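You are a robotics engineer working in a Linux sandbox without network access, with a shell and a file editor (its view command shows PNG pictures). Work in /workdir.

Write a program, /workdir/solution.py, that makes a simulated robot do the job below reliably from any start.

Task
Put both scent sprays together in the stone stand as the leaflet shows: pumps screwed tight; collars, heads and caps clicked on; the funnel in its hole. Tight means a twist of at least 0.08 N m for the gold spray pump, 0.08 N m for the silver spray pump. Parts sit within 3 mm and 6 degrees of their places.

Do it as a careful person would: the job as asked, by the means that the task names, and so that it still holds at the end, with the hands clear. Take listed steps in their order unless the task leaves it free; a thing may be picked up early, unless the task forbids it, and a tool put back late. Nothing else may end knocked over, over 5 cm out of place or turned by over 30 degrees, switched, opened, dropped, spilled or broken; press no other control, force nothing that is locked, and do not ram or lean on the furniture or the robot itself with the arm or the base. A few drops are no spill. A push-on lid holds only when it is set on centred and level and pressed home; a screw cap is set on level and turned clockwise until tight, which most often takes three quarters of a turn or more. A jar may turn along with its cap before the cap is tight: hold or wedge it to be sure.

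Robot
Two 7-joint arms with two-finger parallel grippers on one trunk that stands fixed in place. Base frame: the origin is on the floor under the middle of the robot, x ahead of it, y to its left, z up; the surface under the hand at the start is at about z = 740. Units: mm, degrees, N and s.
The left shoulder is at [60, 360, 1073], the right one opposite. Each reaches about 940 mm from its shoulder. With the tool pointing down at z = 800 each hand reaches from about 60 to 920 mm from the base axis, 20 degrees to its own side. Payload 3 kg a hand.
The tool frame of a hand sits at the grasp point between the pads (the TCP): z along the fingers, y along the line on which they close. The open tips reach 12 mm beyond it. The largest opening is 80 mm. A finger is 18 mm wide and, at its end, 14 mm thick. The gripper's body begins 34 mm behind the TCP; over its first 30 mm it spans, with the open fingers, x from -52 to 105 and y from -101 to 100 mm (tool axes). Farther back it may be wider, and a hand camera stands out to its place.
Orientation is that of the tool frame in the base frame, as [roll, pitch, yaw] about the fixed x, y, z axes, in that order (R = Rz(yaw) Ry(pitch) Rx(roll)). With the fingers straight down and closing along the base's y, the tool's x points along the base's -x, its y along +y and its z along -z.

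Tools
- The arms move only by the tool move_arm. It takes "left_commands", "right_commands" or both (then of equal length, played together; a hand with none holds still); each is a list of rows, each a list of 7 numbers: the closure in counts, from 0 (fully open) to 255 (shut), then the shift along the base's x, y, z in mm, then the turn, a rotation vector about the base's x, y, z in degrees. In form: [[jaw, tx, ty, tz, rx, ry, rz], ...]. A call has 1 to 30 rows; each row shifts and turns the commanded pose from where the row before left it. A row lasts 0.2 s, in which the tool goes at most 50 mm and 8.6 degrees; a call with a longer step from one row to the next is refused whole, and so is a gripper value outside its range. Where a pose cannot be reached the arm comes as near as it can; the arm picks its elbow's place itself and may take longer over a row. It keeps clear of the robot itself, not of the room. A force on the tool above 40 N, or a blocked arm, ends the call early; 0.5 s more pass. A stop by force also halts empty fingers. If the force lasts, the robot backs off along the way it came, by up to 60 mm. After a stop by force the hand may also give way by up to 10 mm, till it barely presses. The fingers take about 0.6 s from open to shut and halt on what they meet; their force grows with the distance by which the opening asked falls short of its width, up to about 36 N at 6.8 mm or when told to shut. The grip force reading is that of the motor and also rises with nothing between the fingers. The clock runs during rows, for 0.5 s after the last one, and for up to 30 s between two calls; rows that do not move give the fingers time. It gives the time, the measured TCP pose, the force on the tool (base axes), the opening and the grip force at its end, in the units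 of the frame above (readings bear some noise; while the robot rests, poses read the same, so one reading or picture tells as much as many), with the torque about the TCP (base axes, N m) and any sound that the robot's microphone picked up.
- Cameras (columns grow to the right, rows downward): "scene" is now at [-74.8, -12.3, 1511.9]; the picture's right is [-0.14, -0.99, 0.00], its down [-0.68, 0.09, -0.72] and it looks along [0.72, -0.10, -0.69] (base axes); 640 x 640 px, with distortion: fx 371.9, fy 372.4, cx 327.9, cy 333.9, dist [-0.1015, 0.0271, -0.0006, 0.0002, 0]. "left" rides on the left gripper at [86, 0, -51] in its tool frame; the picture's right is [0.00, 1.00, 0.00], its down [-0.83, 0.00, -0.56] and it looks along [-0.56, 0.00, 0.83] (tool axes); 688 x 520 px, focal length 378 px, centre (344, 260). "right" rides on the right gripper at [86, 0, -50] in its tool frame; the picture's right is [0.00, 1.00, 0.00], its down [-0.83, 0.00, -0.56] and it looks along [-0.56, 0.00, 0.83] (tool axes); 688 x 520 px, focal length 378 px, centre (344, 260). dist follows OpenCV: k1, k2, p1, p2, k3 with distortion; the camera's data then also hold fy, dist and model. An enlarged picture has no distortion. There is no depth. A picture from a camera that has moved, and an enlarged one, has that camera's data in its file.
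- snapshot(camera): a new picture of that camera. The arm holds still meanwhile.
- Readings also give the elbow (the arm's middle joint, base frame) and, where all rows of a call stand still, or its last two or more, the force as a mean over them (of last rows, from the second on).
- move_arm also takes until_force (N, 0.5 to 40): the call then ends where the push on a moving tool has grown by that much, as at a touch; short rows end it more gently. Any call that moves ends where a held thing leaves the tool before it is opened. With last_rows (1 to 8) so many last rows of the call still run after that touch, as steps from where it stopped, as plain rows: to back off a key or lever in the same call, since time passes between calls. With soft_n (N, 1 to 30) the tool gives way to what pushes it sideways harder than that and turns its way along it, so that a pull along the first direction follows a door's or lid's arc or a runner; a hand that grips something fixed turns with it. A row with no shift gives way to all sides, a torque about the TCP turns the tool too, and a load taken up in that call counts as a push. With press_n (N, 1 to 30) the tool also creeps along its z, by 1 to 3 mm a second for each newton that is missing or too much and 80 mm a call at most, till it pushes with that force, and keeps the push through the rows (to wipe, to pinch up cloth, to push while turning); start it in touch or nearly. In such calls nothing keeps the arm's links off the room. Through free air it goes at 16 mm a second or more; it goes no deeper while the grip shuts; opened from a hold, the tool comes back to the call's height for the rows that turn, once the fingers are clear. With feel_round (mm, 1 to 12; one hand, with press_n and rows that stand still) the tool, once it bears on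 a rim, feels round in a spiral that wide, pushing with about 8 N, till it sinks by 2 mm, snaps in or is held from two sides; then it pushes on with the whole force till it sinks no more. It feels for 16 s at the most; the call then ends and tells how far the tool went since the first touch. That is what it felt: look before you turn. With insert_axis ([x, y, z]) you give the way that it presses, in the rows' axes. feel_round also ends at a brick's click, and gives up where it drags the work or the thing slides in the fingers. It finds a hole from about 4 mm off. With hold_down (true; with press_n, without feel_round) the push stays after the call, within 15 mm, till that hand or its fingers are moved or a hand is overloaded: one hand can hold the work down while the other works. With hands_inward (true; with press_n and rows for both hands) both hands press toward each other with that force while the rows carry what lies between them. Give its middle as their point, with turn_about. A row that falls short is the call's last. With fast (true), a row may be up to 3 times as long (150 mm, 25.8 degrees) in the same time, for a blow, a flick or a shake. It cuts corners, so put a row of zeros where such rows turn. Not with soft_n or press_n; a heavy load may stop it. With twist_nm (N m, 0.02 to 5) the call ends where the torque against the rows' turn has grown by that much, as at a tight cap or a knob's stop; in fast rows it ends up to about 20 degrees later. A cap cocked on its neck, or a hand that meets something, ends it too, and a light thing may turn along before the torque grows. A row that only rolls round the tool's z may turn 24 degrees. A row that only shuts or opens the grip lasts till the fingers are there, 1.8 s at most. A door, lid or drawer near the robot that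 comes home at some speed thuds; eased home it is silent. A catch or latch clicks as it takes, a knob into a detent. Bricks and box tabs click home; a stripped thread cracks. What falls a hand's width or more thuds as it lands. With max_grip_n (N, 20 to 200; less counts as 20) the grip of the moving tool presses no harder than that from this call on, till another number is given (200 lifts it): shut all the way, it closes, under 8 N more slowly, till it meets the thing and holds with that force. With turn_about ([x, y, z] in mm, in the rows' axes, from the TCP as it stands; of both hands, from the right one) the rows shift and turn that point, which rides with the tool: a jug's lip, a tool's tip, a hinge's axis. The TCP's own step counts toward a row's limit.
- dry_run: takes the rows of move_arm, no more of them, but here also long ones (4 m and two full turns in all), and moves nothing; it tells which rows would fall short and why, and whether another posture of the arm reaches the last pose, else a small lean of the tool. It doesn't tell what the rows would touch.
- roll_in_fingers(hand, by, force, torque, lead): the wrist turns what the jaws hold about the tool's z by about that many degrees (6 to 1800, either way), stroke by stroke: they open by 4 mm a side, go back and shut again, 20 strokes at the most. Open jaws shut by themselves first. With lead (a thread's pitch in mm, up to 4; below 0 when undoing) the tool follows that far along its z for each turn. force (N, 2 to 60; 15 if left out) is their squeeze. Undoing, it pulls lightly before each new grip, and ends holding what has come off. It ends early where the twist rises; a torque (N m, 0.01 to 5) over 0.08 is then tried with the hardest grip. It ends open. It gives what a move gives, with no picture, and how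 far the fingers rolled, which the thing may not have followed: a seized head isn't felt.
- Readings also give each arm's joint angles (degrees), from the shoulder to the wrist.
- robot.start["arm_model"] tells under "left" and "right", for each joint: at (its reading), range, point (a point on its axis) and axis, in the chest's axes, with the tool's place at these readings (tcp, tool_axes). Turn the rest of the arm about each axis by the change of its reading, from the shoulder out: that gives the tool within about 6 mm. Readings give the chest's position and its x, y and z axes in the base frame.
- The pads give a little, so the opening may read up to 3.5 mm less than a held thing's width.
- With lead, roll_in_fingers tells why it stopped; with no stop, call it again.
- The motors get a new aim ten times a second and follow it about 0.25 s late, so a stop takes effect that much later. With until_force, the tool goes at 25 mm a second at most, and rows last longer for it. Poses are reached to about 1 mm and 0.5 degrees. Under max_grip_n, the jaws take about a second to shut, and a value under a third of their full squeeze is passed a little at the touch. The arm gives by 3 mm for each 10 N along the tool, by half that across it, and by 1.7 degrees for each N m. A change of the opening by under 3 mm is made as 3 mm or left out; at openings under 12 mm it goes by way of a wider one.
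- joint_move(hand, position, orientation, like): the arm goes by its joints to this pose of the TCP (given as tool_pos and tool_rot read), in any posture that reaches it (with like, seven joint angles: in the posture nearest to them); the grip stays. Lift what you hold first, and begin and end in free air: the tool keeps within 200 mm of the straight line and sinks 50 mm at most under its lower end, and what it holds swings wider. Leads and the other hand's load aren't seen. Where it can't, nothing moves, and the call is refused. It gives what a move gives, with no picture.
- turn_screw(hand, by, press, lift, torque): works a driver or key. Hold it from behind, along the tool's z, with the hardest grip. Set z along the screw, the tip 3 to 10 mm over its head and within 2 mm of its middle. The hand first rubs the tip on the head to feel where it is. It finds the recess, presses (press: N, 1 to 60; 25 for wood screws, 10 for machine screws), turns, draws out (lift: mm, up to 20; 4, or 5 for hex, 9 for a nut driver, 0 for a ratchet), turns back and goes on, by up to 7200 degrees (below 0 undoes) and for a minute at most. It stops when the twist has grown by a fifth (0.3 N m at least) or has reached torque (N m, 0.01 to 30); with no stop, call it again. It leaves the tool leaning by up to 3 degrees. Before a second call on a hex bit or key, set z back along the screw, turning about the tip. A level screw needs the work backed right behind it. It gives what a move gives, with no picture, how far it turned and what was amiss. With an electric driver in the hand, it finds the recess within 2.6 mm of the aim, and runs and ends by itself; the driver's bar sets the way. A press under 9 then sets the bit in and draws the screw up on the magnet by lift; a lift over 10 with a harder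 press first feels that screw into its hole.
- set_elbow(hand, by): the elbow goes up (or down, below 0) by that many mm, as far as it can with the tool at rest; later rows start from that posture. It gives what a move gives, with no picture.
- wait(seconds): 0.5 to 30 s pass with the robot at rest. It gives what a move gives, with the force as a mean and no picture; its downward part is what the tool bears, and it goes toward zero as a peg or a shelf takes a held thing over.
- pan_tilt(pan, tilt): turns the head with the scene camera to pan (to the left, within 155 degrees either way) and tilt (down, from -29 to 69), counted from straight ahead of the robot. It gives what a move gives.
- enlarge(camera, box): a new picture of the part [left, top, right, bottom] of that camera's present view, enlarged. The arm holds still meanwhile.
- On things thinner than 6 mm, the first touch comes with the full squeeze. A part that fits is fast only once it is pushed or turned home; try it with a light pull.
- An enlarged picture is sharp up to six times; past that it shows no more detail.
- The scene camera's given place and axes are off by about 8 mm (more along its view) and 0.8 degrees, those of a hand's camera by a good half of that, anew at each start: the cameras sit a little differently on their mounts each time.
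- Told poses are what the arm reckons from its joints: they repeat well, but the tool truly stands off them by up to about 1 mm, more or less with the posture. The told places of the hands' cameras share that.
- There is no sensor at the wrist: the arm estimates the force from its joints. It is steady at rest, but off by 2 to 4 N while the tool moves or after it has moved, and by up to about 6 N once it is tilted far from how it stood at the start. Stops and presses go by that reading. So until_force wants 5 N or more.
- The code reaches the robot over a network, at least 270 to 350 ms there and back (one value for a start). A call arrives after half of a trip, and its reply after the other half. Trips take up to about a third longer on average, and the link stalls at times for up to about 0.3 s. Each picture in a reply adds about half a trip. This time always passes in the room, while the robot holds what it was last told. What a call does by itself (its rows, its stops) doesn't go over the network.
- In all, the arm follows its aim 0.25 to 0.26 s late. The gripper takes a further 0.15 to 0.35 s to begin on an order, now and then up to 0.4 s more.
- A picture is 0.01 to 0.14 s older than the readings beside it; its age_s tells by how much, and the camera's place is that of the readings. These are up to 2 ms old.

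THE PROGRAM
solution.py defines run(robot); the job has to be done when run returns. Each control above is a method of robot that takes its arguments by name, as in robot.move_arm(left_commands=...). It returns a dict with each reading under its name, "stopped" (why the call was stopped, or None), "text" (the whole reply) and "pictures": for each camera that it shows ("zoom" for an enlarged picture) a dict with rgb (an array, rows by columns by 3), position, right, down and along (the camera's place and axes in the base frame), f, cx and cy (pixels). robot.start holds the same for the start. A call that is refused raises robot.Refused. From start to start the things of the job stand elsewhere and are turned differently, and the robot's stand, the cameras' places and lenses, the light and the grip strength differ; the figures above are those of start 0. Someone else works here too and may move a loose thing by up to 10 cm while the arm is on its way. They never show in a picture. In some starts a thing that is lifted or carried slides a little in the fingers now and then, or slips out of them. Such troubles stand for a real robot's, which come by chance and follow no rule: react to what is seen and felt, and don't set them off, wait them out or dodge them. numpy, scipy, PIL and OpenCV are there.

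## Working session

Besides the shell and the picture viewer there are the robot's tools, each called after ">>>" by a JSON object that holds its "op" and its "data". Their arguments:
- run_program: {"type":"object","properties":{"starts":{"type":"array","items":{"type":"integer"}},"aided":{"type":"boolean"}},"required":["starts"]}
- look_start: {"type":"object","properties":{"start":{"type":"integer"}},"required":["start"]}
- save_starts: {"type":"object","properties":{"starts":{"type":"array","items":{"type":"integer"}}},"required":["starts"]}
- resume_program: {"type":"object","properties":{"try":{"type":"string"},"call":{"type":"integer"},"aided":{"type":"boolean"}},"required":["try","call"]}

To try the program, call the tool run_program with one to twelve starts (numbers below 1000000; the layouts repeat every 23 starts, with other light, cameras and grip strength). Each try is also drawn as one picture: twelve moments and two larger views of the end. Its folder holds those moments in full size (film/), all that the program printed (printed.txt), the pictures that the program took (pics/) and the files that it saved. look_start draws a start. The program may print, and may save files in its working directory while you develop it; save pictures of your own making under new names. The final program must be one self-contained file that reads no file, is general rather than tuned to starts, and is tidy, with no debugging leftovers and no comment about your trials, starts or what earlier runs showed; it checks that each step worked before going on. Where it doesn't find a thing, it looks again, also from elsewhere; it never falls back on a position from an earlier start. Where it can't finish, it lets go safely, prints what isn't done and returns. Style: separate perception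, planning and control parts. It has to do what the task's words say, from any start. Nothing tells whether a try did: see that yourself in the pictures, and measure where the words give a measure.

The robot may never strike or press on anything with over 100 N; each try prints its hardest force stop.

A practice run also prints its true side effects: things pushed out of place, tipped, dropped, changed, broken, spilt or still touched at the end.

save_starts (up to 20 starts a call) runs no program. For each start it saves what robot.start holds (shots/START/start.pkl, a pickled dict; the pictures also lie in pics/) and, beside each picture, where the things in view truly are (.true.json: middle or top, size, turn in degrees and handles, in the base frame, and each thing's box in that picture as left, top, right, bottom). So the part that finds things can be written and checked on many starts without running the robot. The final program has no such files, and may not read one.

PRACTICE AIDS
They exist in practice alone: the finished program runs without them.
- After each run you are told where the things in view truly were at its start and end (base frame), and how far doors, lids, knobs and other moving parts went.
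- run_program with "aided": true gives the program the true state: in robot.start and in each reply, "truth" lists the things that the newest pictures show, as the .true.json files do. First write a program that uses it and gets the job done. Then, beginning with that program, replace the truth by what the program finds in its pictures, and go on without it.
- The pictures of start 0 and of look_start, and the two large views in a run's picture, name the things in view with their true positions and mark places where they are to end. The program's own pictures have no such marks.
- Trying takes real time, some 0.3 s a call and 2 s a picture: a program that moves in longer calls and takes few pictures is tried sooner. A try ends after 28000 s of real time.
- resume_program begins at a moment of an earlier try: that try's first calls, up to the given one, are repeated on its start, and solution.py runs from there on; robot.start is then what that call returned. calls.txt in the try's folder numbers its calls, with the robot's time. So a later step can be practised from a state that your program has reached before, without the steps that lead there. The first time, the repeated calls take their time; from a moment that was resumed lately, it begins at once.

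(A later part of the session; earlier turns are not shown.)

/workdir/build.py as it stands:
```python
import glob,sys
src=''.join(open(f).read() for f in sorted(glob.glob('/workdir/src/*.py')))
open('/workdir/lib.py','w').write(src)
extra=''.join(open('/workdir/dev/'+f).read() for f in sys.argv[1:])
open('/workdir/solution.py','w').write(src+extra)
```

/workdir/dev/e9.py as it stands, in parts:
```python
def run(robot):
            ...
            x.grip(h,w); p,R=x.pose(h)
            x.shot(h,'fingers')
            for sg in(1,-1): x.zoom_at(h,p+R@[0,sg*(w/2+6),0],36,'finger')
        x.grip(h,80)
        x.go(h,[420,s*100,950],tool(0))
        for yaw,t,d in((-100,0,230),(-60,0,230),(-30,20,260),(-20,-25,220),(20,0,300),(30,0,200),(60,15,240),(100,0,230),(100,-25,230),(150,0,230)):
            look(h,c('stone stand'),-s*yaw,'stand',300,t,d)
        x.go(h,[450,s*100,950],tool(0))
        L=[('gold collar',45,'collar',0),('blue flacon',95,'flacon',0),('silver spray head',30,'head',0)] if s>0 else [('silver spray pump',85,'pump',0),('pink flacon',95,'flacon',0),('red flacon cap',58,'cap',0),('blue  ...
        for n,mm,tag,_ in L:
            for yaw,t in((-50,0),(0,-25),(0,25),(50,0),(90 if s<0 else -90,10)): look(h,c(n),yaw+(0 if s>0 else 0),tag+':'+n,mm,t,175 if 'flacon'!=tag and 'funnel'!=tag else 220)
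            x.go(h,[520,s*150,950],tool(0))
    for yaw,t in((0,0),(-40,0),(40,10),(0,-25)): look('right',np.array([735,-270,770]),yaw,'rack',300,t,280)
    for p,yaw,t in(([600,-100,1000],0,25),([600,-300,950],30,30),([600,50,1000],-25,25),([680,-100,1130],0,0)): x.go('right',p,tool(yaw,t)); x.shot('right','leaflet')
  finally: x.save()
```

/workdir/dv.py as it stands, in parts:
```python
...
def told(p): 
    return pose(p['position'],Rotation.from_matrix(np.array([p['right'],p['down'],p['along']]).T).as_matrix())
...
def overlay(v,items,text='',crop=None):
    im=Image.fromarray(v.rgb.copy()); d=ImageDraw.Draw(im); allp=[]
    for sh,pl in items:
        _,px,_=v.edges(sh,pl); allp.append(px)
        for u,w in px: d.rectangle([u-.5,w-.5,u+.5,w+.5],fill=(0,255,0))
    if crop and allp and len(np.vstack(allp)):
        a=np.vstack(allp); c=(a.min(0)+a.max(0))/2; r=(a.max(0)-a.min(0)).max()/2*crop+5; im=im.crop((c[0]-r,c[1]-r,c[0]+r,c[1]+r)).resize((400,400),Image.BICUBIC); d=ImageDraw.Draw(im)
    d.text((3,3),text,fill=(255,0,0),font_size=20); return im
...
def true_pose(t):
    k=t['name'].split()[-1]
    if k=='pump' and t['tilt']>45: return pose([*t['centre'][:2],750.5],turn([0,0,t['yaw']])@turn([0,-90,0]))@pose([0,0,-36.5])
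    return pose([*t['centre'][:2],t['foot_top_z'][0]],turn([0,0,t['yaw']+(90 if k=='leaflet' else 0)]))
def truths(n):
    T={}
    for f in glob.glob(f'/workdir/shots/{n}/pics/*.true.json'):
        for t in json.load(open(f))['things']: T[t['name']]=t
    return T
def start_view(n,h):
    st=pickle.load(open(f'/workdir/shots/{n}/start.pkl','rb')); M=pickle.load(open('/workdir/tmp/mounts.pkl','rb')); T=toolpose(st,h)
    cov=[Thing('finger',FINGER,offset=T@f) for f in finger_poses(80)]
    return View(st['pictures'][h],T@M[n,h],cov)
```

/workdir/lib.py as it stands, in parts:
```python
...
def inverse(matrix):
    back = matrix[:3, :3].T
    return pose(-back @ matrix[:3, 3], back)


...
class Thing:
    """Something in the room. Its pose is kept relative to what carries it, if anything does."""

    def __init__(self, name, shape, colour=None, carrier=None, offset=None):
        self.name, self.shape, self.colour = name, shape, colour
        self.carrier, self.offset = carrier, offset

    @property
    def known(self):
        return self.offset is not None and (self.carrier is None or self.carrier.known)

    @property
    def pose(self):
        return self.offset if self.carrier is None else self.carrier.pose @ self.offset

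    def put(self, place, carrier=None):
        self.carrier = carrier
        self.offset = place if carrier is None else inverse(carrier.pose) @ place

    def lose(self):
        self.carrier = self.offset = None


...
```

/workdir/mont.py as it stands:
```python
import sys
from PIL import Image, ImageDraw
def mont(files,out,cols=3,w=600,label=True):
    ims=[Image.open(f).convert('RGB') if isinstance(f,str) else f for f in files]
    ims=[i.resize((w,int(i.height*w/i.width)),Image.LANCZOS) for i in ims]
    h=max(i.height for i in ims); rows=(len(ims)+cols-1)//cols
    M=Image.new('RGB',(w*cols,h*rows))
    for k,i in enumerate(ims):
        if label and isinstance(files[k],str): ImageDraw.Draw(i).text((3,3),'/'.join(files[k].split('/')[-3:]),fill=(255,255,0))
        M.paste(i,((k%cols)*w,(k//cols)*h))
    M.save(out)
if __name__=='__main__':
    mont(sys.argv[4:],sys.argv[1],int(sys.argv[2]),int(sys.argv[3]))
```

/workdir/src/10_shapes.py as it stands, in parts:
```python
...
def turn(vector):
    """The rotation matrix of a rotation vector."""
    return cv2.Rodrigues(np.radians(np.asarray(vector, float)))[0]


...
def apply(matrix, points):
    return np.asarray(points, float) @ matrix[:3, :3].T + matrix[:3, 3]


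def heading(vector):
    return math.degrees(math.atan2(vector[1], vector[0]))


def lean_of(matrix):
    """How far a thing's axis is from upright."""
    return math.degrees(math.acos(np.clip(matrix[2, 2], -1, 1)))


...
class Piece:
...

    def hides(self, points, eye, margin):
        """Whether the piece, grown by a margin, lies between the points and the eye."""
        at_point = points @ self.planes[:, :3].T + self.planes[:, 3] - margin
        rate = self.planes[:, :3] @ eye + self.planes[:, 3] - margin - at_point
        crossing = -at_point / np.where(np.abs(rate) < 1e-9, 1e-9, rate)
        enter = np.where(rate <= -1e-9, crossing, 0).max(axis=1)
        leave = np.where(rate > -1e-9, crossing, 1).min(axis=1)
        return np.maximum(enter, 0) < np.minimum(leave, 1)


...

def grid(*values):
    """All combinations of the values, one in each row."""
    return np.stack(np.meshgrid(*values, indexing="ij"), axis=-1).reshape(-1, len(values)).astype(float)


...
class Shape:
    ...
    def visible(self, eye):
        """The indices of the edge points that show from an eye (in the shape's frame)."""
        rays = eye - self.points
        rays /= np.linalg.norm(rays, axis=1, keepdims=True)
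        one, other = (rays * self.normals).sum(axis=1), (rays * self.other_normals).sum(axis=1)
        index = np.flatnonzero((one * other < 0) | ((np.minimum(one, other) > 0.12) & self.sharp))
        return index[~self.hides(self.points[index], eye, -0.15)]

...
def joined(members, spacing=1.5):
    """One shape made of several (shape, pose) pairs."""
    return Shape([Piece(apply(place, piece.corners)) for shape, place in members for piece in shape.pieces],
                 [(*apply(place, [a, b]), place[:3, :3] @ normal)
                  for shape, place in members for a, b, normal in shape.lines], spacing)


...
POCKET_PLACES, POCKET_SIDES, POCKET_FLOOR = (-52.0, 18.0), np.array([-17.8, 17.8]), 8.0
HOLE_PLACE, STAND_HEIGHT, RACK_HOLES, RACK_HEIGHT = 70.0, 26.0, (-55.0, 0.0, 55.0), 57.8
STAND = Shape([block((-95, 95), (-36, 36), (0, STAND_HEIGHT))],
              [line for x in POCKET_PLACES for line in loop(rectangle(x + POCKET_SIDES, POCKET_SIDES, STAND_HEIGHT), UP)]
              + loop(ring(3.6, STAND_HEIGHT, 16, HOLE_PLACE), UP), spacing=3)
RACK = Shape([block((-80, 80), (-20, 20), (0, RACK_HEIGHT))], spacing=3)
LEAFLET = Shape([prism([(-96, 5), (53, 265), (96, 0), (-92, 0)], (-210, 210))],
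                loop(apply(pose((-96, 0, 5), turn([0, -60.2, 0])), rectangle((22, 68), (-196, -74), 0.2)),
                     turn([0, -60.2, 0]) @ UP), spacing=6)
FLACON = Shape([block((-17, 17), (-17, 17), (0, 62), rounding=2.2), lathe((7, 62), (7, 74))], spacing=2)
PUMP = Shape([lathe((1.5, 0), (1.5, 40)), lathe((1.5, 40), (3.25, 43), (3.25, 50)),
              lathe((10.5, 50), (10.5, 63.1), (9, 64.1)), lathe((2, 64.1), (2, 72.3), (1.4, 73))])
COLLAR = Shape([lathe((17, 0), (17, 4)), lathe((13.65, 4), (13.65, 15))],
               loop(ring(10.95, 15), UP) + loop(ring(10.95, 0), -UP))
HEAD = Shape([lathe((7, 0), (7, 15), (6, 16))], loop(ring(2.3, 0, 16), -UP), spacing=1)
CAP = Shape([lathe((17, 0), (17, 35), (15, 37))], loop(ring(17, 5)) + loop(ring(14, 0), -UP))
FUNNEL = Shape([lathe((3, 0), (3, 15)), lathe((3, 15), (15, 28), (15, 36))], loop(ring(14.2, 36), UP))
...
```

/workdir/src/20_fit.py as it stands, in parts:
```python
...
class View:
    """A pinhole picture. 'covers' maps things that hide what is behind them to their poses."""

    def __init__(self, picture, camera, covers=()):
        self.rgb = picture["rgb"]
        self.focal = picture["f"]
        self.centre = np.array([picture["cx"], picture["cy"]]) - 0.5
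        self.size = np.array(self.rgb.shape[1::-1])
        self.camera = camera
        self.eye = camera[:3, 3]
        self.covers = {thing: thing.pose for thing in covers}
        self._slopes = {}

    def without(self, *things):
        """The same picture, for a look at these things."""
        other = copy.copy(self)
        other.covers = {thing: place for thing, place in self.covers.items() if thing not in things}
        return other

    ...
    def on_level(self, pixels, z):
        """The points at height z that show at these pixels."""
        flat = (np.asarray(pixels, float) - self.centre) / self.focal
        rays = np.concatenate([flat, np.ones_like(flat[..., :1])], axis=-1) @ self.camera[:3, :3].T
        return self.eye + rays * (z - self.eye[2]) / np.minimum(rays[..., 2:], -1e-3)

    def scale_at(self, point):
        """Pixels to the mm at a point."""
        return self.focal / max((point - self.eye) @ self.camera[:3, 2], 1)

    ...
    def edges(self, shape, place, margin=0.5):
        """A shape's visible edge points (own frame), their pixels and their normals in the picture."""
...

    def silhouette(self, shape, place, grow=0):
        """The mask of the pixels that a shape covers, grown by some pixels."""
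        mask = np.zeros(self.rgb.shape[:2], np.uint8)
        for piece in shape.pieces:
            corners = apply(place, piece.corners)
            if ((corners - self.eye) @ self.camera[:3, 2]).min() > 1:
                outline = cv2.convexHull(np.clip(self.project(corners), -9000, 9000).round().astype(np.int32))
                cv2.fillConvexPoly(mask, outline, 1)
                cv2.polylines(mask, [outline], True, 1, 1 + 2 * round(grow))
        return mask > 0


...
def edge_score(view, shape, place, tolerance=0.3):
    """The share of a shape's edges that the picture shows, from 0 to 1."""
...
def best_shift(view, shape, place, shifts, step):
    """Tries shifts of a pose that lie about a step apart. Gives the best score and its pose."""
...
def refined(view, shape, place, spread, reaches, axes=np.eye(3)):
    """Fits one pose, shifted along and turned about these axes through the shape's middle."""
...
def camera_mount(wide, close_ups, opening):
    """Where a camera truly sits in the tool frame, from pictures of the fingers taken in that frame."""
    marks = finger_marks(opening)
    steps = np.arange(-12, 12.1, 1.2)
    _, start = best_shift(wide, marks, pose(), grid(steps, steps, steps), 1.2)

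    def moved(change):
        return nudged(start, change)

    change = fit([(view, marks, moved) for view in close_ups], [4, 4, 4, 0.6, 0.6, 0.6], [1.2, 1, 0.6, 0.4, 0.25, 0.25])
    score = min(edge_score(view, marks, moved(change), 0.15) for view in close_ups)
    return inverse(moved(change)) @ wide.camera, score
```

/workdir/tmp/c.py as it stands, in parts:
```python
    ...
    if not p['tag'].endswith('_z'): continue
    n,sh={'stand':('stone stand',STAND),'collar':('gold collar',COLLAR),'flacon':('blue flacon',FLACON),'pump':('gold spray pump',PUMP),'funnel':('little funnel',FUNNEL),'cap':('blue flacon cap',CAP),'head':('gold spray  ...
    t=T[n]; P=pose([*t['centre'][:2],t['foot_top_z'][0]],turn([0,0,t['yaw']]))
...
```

View /workdir/tmp/m.png

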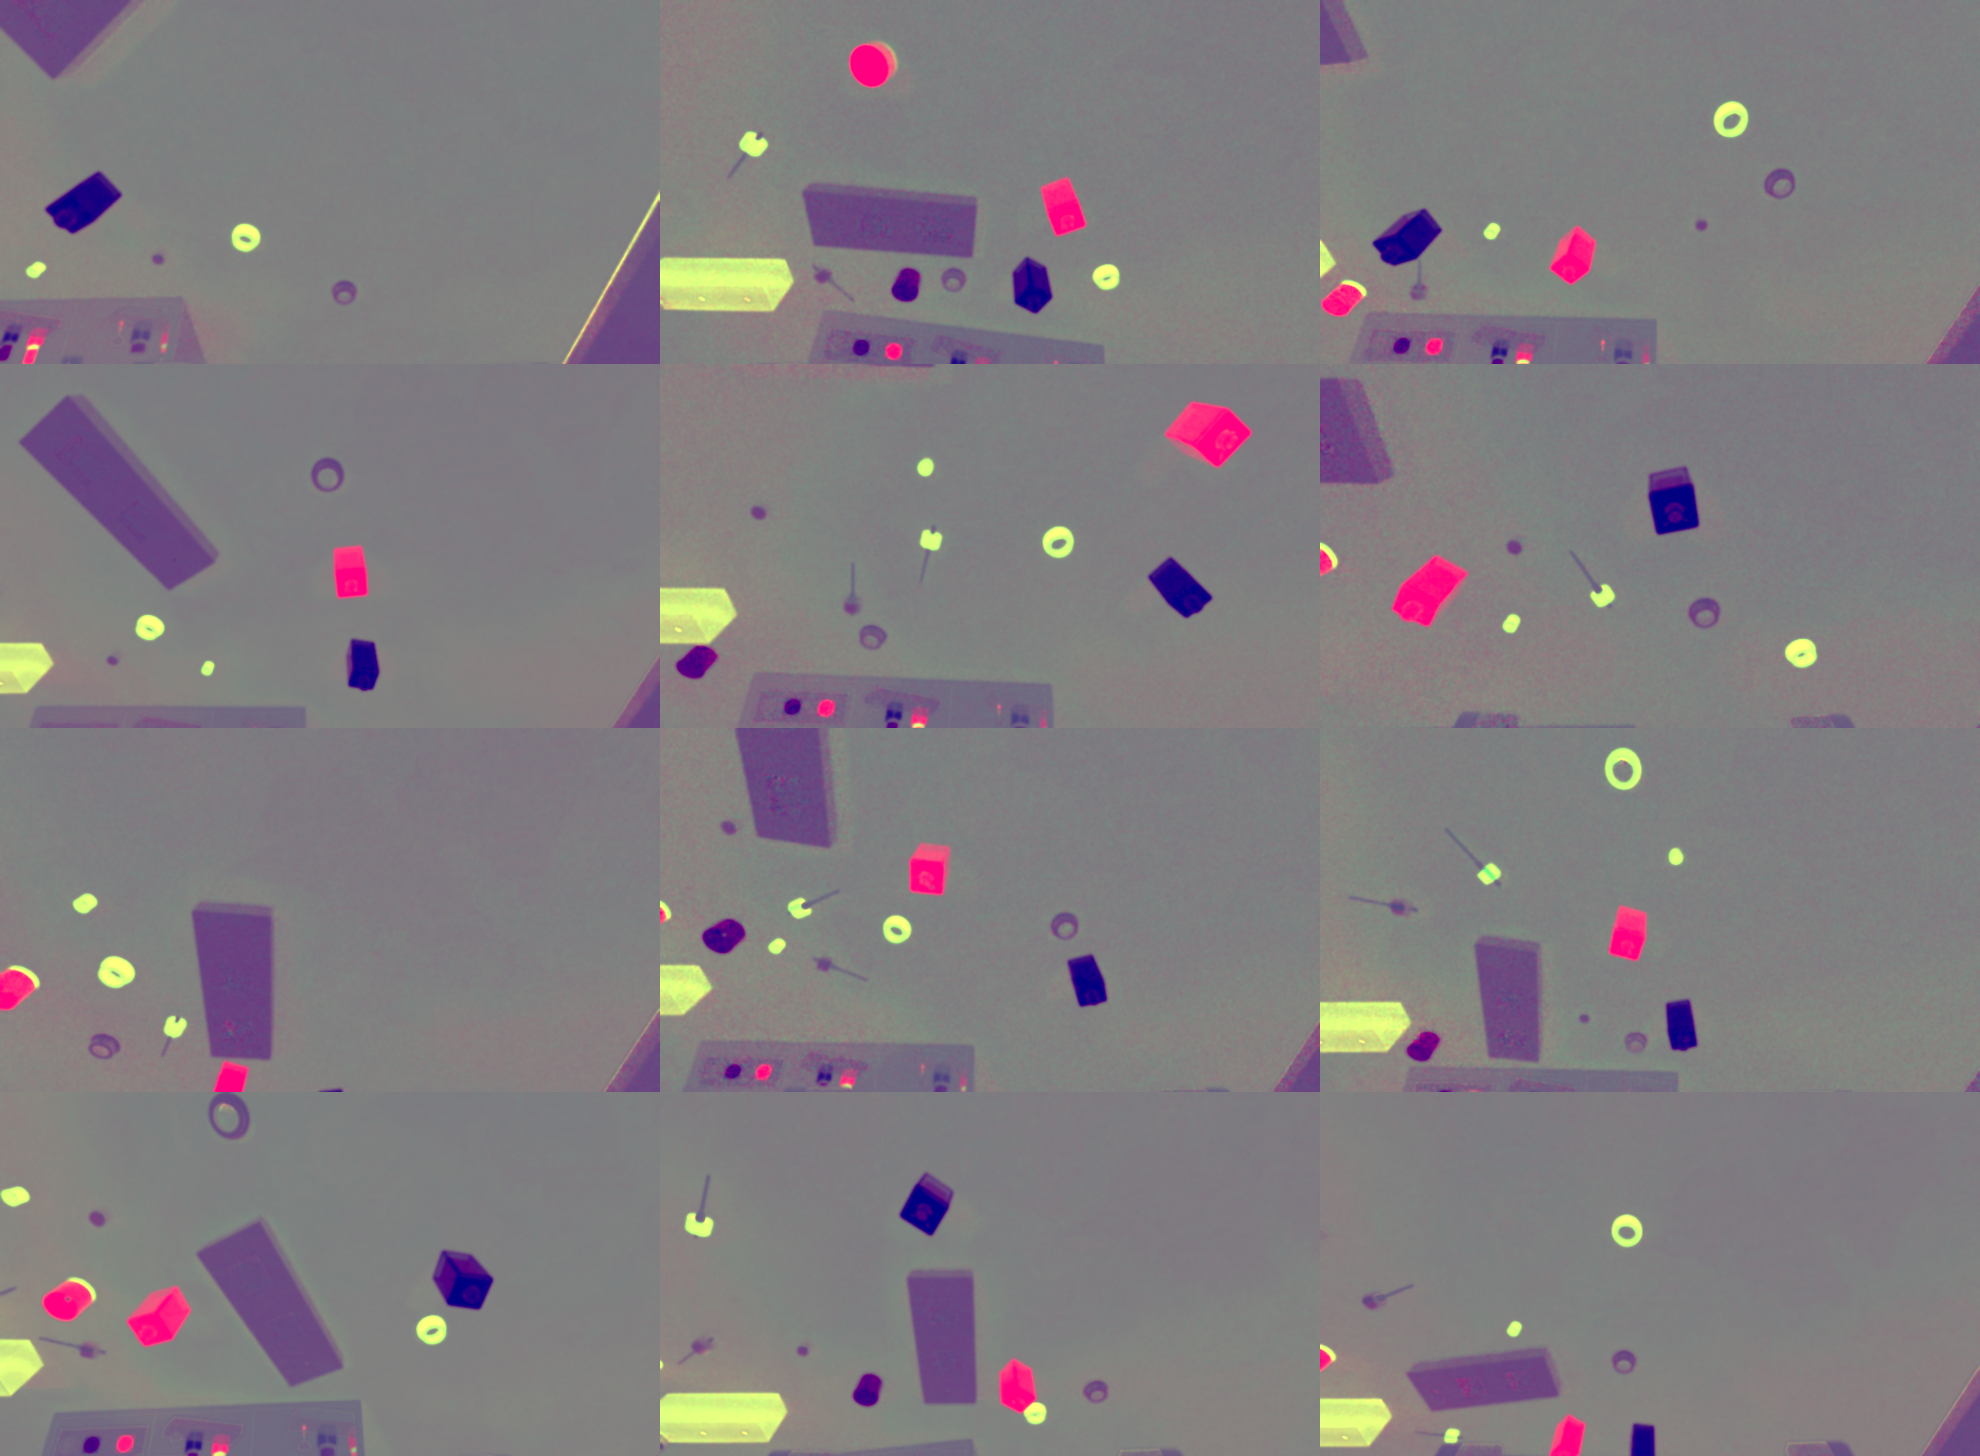

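```bash
cd /workdir && python3 - <<'E'
from dv import *
print({truths(n)['stone stand']['foot_top_z'][0] for n in range(20)})
S=pickle.load(open('runs/013_start0/shots.pkl','rb'))
for i in (0,9,12,17,19,21,26,31,34,43,46,55,65,78,82):
    L=np.log(cv2.GaussianBlur(S[i]['rgb'].astype(np.float32),(0,0),1)+5); print(i,S[i]['cam'],np.median(L.mean(-1)).round(2),np.median(L[...,0]-L[...,1]).round(3),np.median(L[...,1]-L[...,2]).round(3))
M0,M=pickle.load(open('tmp/mount0.pkl','rb'))
v=View(S[82],told(S[82])@inverse(M0['right'])@M['right']); print('far',v.on_level([[5,300],[680,260]],740))
v=View(S[79],told(S[79])@inverse(M0['right'])@M['right']); print('right',v.on_level([[0,370],[303,485]],740))
v=View(S[9],told(S[9])@inverse(M0['left'])@M['left']); print('near',v.on_level([[687,220],[565,378]],740))
v=start_view(0,'left'); print('left',v.on_level([[687,200],[590,378]],740))
E
grep -h -i "dry_run" -A1 runs/*/log.txt | cut -c1-420 | head -12; cat runs/01[0-2]*/printed.txt | tail -5 | cut -c1-600
```

```text
{740.0}
0 left 5.12 0.128 0.124
9 left 5.0 0.13 0.127
12 left 5.15 0.128 0.126
17 left 4.92 0.132 0.129
19 left 5.17 0.136 0.134
21 left 4.86 0.158 0.142
26 left 5.08 0.132 0.13
31 left 5.08 0.136 0.134
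34 right 5.13 0.077 0.099
43 right 4.9 0.075 0.094
46 right 4.82 0.08 0.099
55 right 5.07 0.085 0.1
65 right 4.69 0.144 0.111
78 right 4.95 0.078 0.1
82 right 5.03 0.058 0.048
far [[1073.28 -712.37  740.  ]
 [1096.68  458.12  740.  ]]
right [[ 611.37 -728.74  740.  ]
 [1077.85 -729.28  740.  ]]
near [[234.84 107.02 740.  ]
 [234.65 270.22 740.  ]]
left [[661.07 683.66 740.  ]
 [960.3  690.63 740.  ]]
```

```bash
cd /workdir
cat > src/15_things.py <<'E'
TABLE = 740.0
WORK_AREA = np.array([[260.0, -660.0], [1060.0, 660.0]])


@dataclass(frozen=True)
class Kind:
    """What is known beforehand of a kind of thing."""
    shape: Shape
    hub: float              # height of the middle of its coloured bulk
    step: float             # how finely to search for it
    leans: tuple = (0,)     # how its axis can lean when it rests on a flat top
    period: float = 0       # the turn about its axis after which it looks the same; 0 if round
    zones: tuple = ()       # (from, to, width): where along its axis it can be gripped
    free: float = 0         # over its seat by this much, it is clear of everything
    entry: float = 0        # over its seat by this much, it may catch on a rim
    loose: float = 0        # over its seat by this much at most, it has gone in
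    fastening: str = "rest"


KINDS = {
    "leaflet": Kind(LEAFLET, 130, 8, period=360),
    "stand": Kind(STAND, 20, 4, period=360),
    "rack": Kind(RACK, 35, 5, period=180),
    "flacon": Kind(FLACON, 34, 2.5, (0, 90), 90, ((24, 58, 34),), free=18, entry=18, loose=2),
    "pump": Kind(PUMP, 57, 1.8, (90, 80), 0, ((50, 63, 21),), free=61, entry=21, loose=7, fastening="screw"),
    "collar": Kind(COLLAR, 7, 1.5, (0, 107, 180), 0, ((4, 15, 27.3), (0, 4, 34)),
                   free=24, entry=15, loose=9, fastening="click"),
    "head": Kind(HEAD, 9, 1.0, (0, 90, 180), 0, ((0, 15, 14),), free=8, entry=8, loose=4.5, fastening="click"),
    "cap": Kind(CAP, 21, 2.0, (0, 90, 180), 0, ((3, 35, 34),), free=30, entry=11, loose=7, fastening="click"),
    "funnel": Kind(FUNNEL, 31, 1.5, (67, 180), 0, ((28, 36, 30),), free=15, entry=15, loose=2),
}


def resting(kind, xy, level, yaw, lean):
    """The pose of a thing that rests on a level with its hub over xy."""
    rotation = turn([0, 0, yaw]) @ turn([0, lean, 0])
    hub = rotation[:, 2] * kind.hub
    return pose((xy[0] - hub[0], xy[1] - hub[1], level - (kind.shape.corners @ rotation[2]).min()), rotation)


class Thing:
    """Something in the room. Its pose is kept relative to what carries it, if anything does."""

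    def __init__(self, shape, carrier=None, offset=None):
        self.shape, self.carrier, self.offset = shape, carrier, offset

    @property
    def known(self):
        return self.offset is not None and (self.carrier is None or self.carrier.known)

    @property
    def pose(self):
        return self.offset if self.carrier is None else self.carrier.pose @ self.offset

    def put(self, place, carrier=None):
        self.carrier = carrier
        self.offset = place if carrier is None else inverse(carrier.pose) @ place

    def rides_on(self, other):
        return self.carrier is not None and (self.carrier is other or self.carrier.rides_on(other))


class Item(Thing):
    """A thing of the job. A part has a seat: a position on its base."""

    def __init__(self, name, colour, base=None, seat=None):
        self.name, self.colour, self.kind = name, colour, KINDS[name.split()[-1]]
        super().__init__(self.kind.shape)
        self.base, self.seat = base, seat
        self.last_seen = None
        self.fastened = False

    @property
    def hub(self):
        return apply(self.pose, (0, 0, self.kind.hub))

    @property
    def goal(self):
        return self.base.pose @ pose(self.seat)

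    def off_seat(self):
        """How far it is beside its seat, how far above it, and how much it leans."""
        miss = self.pose[:3, 3] - self.goal[:3, 3]
        return math.hypot(*miss[:2]), miss[2], lean_of(self.pose)

    def lose(self):
        if self.known:
            self.last_seen = self.hub
        self.carrier = self.offset = None


class World:
    """The things on the table. The parts are listed in the order of the leaflet's steps."""

    def __init__(self):
        self.leaflet, self.rack, self.stand = Item("leaflet", None), Item("rack", "gold"), Item("stone stand", "grey")
        pink = Item("pink flacon", "red", self.stand, (POCKET_PLACES[0], 0, POCKET_FLOOR))
        blue = Item("blue flacon", "blue", self.stand, (POCKET_PLACES[1], 0, POCKET_FLOOR))
        self.parts = [pink, blue]
        for kind, height in (("pump", 13), ("collar", 62), ("head", 79)):
            self.parts += [Item("gold " + kind, "gold", pink, (0, 0, height)),
                           Item("silver " + kind, "grey", blue, (0, 0, height))]
        self.parts += [Item("red cap", "red", pink, (0, 0, 66)), Item("blue cap", "blue", blue, (0, 0, 66)),
                       Item("funnel", "grey", self.stand, (HOLE_PLACE, 0, STAND_HEIGHT - SPOUT))]
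        self.items = [self.leaflet, self.rack, self.stand] + self.parts

    def known(self):
        return [item for item in self.items if item.known]

    def with_riders(self, item):
        return [item] + [other for other in self.items if other.rides_on(item)]

    def whole(self, item):
        """The shape of a thing together with all that sits on it."""
        members = [(item.shape, pose())]
        for rider in self.with_riders(item)[1:]:
            members.append((rider.shape, rider.offset if rider.carrier is item else rider.carrier.offset @ rider.offset))
        return joined(members, max(item.kind.step / 1.6, 1.5)) if members[1:] else item.shape


E
sed -i 's/^HOLE_PLACE, STAND_HEIGHT, RACK_HOLES, RACK_HEIGHT = .*/HOLE_PLACE, STAND_HEIGHT, RACK_HEIGHT, SPOUT = 70.0, 26.0, 57.5, 15.0/' src/10_shapes.py
python3 - <<'E'
s=open('/workdir/src/20_fit.py').read()
s=s.replace('''    steps = np.arange(-12, 12.1, 1.2)
    _, start = best_shift(wide, marks, pose(), grid(steps, steps, steps), 1.2)
''','''    shifts = grid(spaced(12, 1.2), spaced(12, 1.2), spaced(24, 2)) @ wide.camera[:3, :3].T
    _, start = best_shift(wide, marks, pose(), shifts, 1.2)
''')
s=s.replace('''    def __init__(self, picture, camera, covers=()):
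        self.rgb = picture["rgb"]
''','''    def __init__(self, picture, camera, covers=(), table_tint=(0, 0)):
        self.rgb = picture["rgb"]
        self.table_tint = table_tint
''')
s=s.replace('''    def silhouette(self, shape, place, grow=0):''','''    def tint(self):
        """Each pixel's redness and yellowness beyond the table's. Shadows don't show in it."""
        level = np.log(cv2.GaussianBlur(self.rgb.astype(np.float32), (0, 0), 0.8 + self.focal / 1200) + 5)
        return level[..., :2] - level[..., 1:] - np.float32(self.table_tint)

    def in_work_area(self):
        """The mask of the pixels that show the table's work area, or things on it."""
        pixels = grid(*map(np.arange, self.size)).reshape(*self.size, 2).swapaxes(0, 1)
        points = self.on_level(pixels, TABLE)[..., :2]
        return ((points > WORK_AREA[0]) & (points < WORK_AREA[1])).all(axis=-1)

    def uncovered(self, grow=0.0):
        """The mask of the pixels that show none of the covers, each grown by some mm."""
        mask = np.ones(self.rgb.shape[:2], bool)
        for thing, place in self.covers.items():
            scale = self.scale_at(apply(place, thing.shape.middle))
            mask &= ~self.silhouette(thing.shape, place, min(grow * scale + 2, 20))
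        return mask

    def silhouette(self, shape, place, grow=0):''')
open('/workdir/src/20_fit.py','w').write(s)
s=open('/workdir/src/10_shapes.py').read()
s=s.replace('''def grid(*values):''','''def spaced(reach, step):
    """Values a step apart, as far as 'reach' to either side of zero."""
    return step * np.arange(-round(reach / step), round(reach / step) + 1)


def grid(*values):''')
s=s.replace('''    def hides(self, points, eye, margin):
        """Whether the piece,''','''    def distance(self, points):
        """About how far outside the piece the points lie; below zero inside."""
        return (points @ self.planes[:, :3].T + self.planes[:, 3]).max(axis=-1)

    def hides(self, points, eye, margin):
        """Whether the piece,''')
open('/workdir/src/10_shapes.py','w').write(s)
E
cat > src/25_find.py <<'E'
def colour_masks(view):
    """For each colour of the job's things, where it shows."""
    redness, yellowness = np.moveaxis(view.tint(), -1, 0)
    masks = {"gold": (yellowness > 0.22) & (redness < 0.45),
             "red": (redness > 0.25) & (yellowness < 0),
             "blue": (yellowness < -0.26) & (redness < 0.1)}
    fringe = cv2.dilate((masks["red"] | masks["blue"]).astype(np.uint8), np.ones((7, 7))) > 0
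    masks["grey"] = (yellowness < -0.05) & (np.abs(redness + 0.03) < 0.1) & ~fringe
    return masks


@dataclass
class Spot:
    """A patch of one colour that no known thing explains."""
    mask: np.ndarray
    pixel: np.ndarray   # the middle of its bulk
    point: np.ndarray   # about where that is in the room
    area: float         # in square mm


def spots_in(view, mask):
    """The connected patches of a mask, largest first."""
    count, labels, stats, centres = cv2.connectedComponentsWithStats(mask.astype(np.uint8))
    spots = []
    for label in 1 + np.argsort(-stats[1:, cv2.CC_STAT_AREA])[:20]:
        scale = view.scale_at(view.on_level(centres[label], TABLE + 10))
        area = stats[label, cv2.CC_STAT_AREA] / scale ** 2
        if 35 < area < 40000:
            patch = labels == label
            bulk = cv2.blur(patch.astype(np.float32), (round(scale * max(2 * math.sqrt(area), 18)) | 1,) * 2)
            pixel = np.argwhere(bulk > 0.97 * bulk.max()).mean(axis=0)[::-1]
            spots.append(Spot(patch, pixel, view.on_level(pixel, TABLE + 10), area))
    return spots


def may_be(item, spot):
    """Whether a spot is of a size that this thing can show."""
    return 0.1 < spot.area / item.shape.radius ** 2 < 4.5 or item.kind is KINDS["pump"] and 80 < spot.area < 900


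def stances(world, view, item, spot):
    """The ways in which a thing may rest where a spot shows, each as a list of poses."""
    kind = item.kind
    supports = [(None, TABLE, lean) for lean in kind.leans]
    for support, top in ((world.stand, TABLE + STAND_HEIGHT), (world.rack, TABLE + RACK_HEIGHT)):
        if item.base and support.known:
            supports += [(support, top, lean) for lean in kind.leans]
            supports += [(support, top - SPOUT, 0)] * (kind is KINDS["funnel"])
    for support, level, lean in supports:
        height = apply(resting(kind, (0, 0), level, 0, lean), (0, 0, kind.hub))[2]
        x, y, _ = view.on_level(spot.pixel, height)
        if support and support.shape.pieces[0].distance(apply(inverse(support.pose), (x, y, TABLE + 10))) > 6:
            continue
        period = kind.period if lean % 180 == 0 else 360
        lever = np.linalg.norm(kind.shape.corners - (0, 0, kind.hub), axis=1).max()
        count = max(1, math.ceil(math.radians(period) * lever / (2.2 * kind.step)))
        yield [resting(kind, (x, y), level, period * k / count, lean) for k in range(count)]


def settled(view, shape, place, step):
    """Fits the pose of a thing that rests on something."""
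    lying = 20 < lean_of(place) < 160
    axes = turn([0, 0, heading(place[:3, 2])]) if lying else np.eye(3)
    place = refined(view, shape, place, (3, 3, 0.1, 0.01, 0.01, 5), (1.6 * step, step), axes)
    return refined(view, shape, place, (2, 2, 0.3, 0.05, 1.0 if lying else 0.05, 3), (0.6 * step, 0.5, 0.35), axes)


def likeness(view, shape, place, mask):
    """How well a pose explains both the edges and a patch of colour, from 0 to 1."""
    explained = (view.silhouette(shape, place, 2) & mask).sum() / max(mask.sum(), 1)
    shown = len(view.edges(shape, place)[0]) / len(shape.visible(apply(inverse(place), view.eye)))
    return edge_score(view, shape, place) * math.sqrt(explained * min(shown / 0.7, 1))


def recognise(world, view, items, spot):
    """Which of these things a spot shows and how it lies: (likeness, thing, pose)."""
    found = [(0.0, None, None)]
    for item in items:
        step, shape = item.kind.step, world.whole(item)
        offsets = spaced(4 + 0.25 * item.shape.radius, step)
        shifts = grid(offsets, offsets, [0])
        for poses in stances(world, view, item, spot):
            rough = sorted((best_shift(view, shape, place, shifts, step) for place in poses), key=lambda r: -r[0])
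            for _, place in rough[:3]:
                place = settled(view, shape, place, step)
                found.append((likeness(view, shape, place, spot.mask), item, place))
    return max(found, key=lambda result: result[0])


def find_leaflet(view):
    """The leaflet stands at the back of the table and faces the robot: (score, pose)."""
    shifts = grid(spaced(160, 8), spaced(280, 8), [0])
    rough = [best_shift(view, LEAFLET, pose((930, y, TABLE), turn([0, 0, yaw])), shifts, 8)
             for y in (-100, 100) for yaw in spaced(24, 3)]
    places = [refined(view, LEAFLET, place, (10, 10, 0.5, 0.05, 0.05, 3), (12, 8, 5, 3))
              for _, place in sorted(rough, key=lambda r: -r[0])[:4]]
    return max(((edge_score(view, LEAFLET, place, 1.5), place) for place in places), key=lambda r: r[0])


E
python3 build.py; cat > tmp/rec.py <<'E'
import sys; sys.path.insert(0,'.')
from dv import *
import time
NM={'gold spray pump':'gold pump','silver spray pump':'silver pump','gold spray head':'gold head','silver spray head':'silver head','red flacon cap':'red cap','blue flacon cap':'blue cap','little funnel':'funnel','scent spray leaflet':'leaflet'}
ims=[]
for n in map(int,sys.argv[1:]):
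    T={NM.get(k,k):true_pose(t) for k,t in truths(n).items()}; W=World(); t0=time.time(); out=[]
    vs=[start_view(n,h) for h in('left','right')]
    ls=[find_leaflet(v) for v in vs]; s,P=max(ls,key=lambda r:r[0]); W.leaflet.put(P)
    out.append(f"leaf {[round(l[0],2) for l in ls]} {np.linalg.norm((P-T['leaflet'])[:2,3]):.0f} t{time.time()-t0:.1f}")
    for v in vs[::-1]:
        area=v.in_work_area(); v.covers.update({i:i.pose for i in W.known()}); v.table_tint=np.median(v.tint()[area&v.uncovered()],0); masks=colour_masks(v)
        for c in ('gold','red','blue','grey'):
            for sp in spots_in(v,masks[c]&area&v.uncovered(3)):
                items=[i for i in W.items if i.colour==c and not i.known and may_be(i,sp)]
                if not items: continue
                s,it,P=recognise(W,v,items,sp)
                if it is None: continue
                e=np.linalg.norm((P-T[it.name])[:3,3]) if it.name in T else -1
                if s>.3: it.put(P); v.covers[it]=P
                if s<.42 or e>4: out.append(f"{'' if s>.3 else 'REJ '}{it.name} {s:.2f} e{e:.0f} l{lean_of(P):.0f} a{sp.area:.0f}")
        ims.append(overlay(v.without(*W.items),[(i.shape,i.pose) for i in W.known()],str(n)))
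    print(n,out,'MISSING',[(i.name,T[i.name][:2,3].round().tolist() if i.name in T else '') for i in W.items if not i.known],round(time.time()-t0,1),flush=True)
mont(ims[:6],'tmp/m.png',3,660)
E
python3 tmp/rec.py 0 1 2 3 4 5 6 7 8 9 > tmp/a.txt & python3 tmp/rec.py 10 11 12 13 14 15 16 17 18 19 > tmp/b.txt; wait; cat tmp/a.txt tmp/b.txt
```

```text
Traceback (most recent call last):
Traceback (most recent call last):
  File "/workdir/tmp/rec.py", line 8, in <module>
    vs=[start_view(n,h) for h in('left','right')]
        ~~~~~~~~~~^^^^^
  File "/workdir/tmp/rec.py", line 8, in <module>
    vs=[start_view(n,h) for h in('left','right')]
        ~~~~~~~~~~^^^^^
  File "/workdir/dv.py", line 31, in start_view
    return View(st['pictures'][h],T@M[n,h],cov)
  File "/workdir/dv.py", line 31, in start_view
    return View(st['pictures'][h],T@M[n,h],cov)
  File "/workdir/lib.py", line 393, in __init__
    self.covers = {thing: thing.pose for thing in covers}
                          ^^^^^^^^^^
  File "/workdir/lib.py", line 393, in __init__
    self.covers = {thing: thing.pose for thing in covers}
                          ^^^^^^^^^^
  File "/workdir/lib.py", line 306, in pose
    return self.offset if self.carrier is None else self.carrier.pose @ self.offset
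                                                    ^^^^^^^^^^^^^^^^^
  File "/workdir/lib.py", line 306, in pose
    return self.offset if self.carrier is None else self.carrier.pose @ self.offset
                                                    ^^^^^^^^^^^^^^^^^
AttributeError: 'Shape' object has no attribute 'pose'
AttributeError: 'Shape' object has no attribute 'pose'
```

```bash
cd /workdir && sed -i "s/Thing('finger',FINGER,/Thing(FINGER,/" dv.py; export OMP_NUM_THREADS=1 OPENBLAS_NUM_THREADS=1; python3 tmp/rec.py 0 1 2 3 4 5 6 7 8 9 > tmp/a.txt & python3 tmp/rec.py 10 11 12 13 14 15 16 17 18 19 > tmp/b.txt; wait; cat tmp/a.txt tmp/b.txt
```

```text
0 ['leaf [0.6, 0.75] 1 t1.7', 'REJ blue flacon 0.28 e31 l90 a3286', 'REJ silver pump 0.24 e129 l90 a608', 'silver collar 0.37 e508 l107 a61', 'REJ funnel 0.29 e386 l180 a68', 'blue flacon 0.76 e22 l89 a2901', 'stone stand 0.30 e62 l0 a4736', 'funnel 0.59 e667 l67 a721'] MISSING [('silver pump', [510.0, -67.0])] 8.2
10 ['leaf [0.53, 0.77] 2 t1.7', 'gold pump 0.41 e793 l80 a706', 'REJ gold collar 0.25 e947 l0 a37', 'gold collar 0.46 e462 l0 a465', 'REJ funnel 0.20 e339 l67 a62'] MISSING [('funnel', [735.0, -175.0])] 6.4Traceback (most recent call last):
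  File "/workdir/tmp/rec.py", line 10, in <module>
    out.append(f"leaf {[round(l[0],2) for l in ls]} {np.linalg.norm((P-T['leaflet'])[:2,3]):.0f} t{time.time()-t0:.1f}")
                                                                       ~^^^^^^^^^^^
KeyError: 'leaflet'
Traceback (most recent call last):
  File "/workdir/tmp/rec.py", line 10, in <module>
    out.append(f"leaf {[round(l[0],2) for l in ls]} {np.linalg.norm((P-T['leaflet'])[:2,3]):.0f} t{time.time()-t0:.1f}")
                                                                       ~^^^^^^^^^^^
KeyError: 'leaflet'
```

```bash
cd /workdir && python3 - <<'E'
from dv import *
ims=[]
for n in (0,10):
  for h in('right','left'):
    v=start_view(n,h); area=v.in_work_area(); v.table_tint=np.median(v.tint()[area&v.uncovered()],0); m=colour_masks(v); im=v.rgb.copy()
    for c,k in (('grey',(0,255,255)),('gold',(255,255,0)),('red',(255,0,0)),('blue',(0,0,255))): im[m[c]&area&v.uncovered(3)]=k
    ims.append(Image.fromarray(im))
mont(ims,'tmp/m.png',2,800)
print(truths(0).keys(), truths(1).keys())
print(json.load(open('shots/0/pics/000_right.true.json'))['things'][1])
E
```

```text
dict_keys(['stone stand', 'pink flacon', 'blue flacon', 'little funnel', 'gold spray pump', 'gold collar', 'gold spray head', 'red flacon cap', 'silver spray pump', 'silver collar', 'silver spray head', 'blue flacon cap', 'scent spray leaflet']) dict_keys(['stone stand', 'pink flacon', 'blue flacon', 'little funnel', 'gold spray pump', 'gold collar', 'gold spray head', 'red flacon cap', 'silver spray pump', 'silver collar', 'silver spray head', 'blue flacon cap'])
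{'name': 'pink flacon', 'centre': [565.0, -83.0, 777.0], 'size': [34.0, 34.0, 74.0], 'yaw': -10.0, 'tilt': 0, 'foot_top_z': [740.0, 814.0], 'box': [491, 76, 565, 134]}
```

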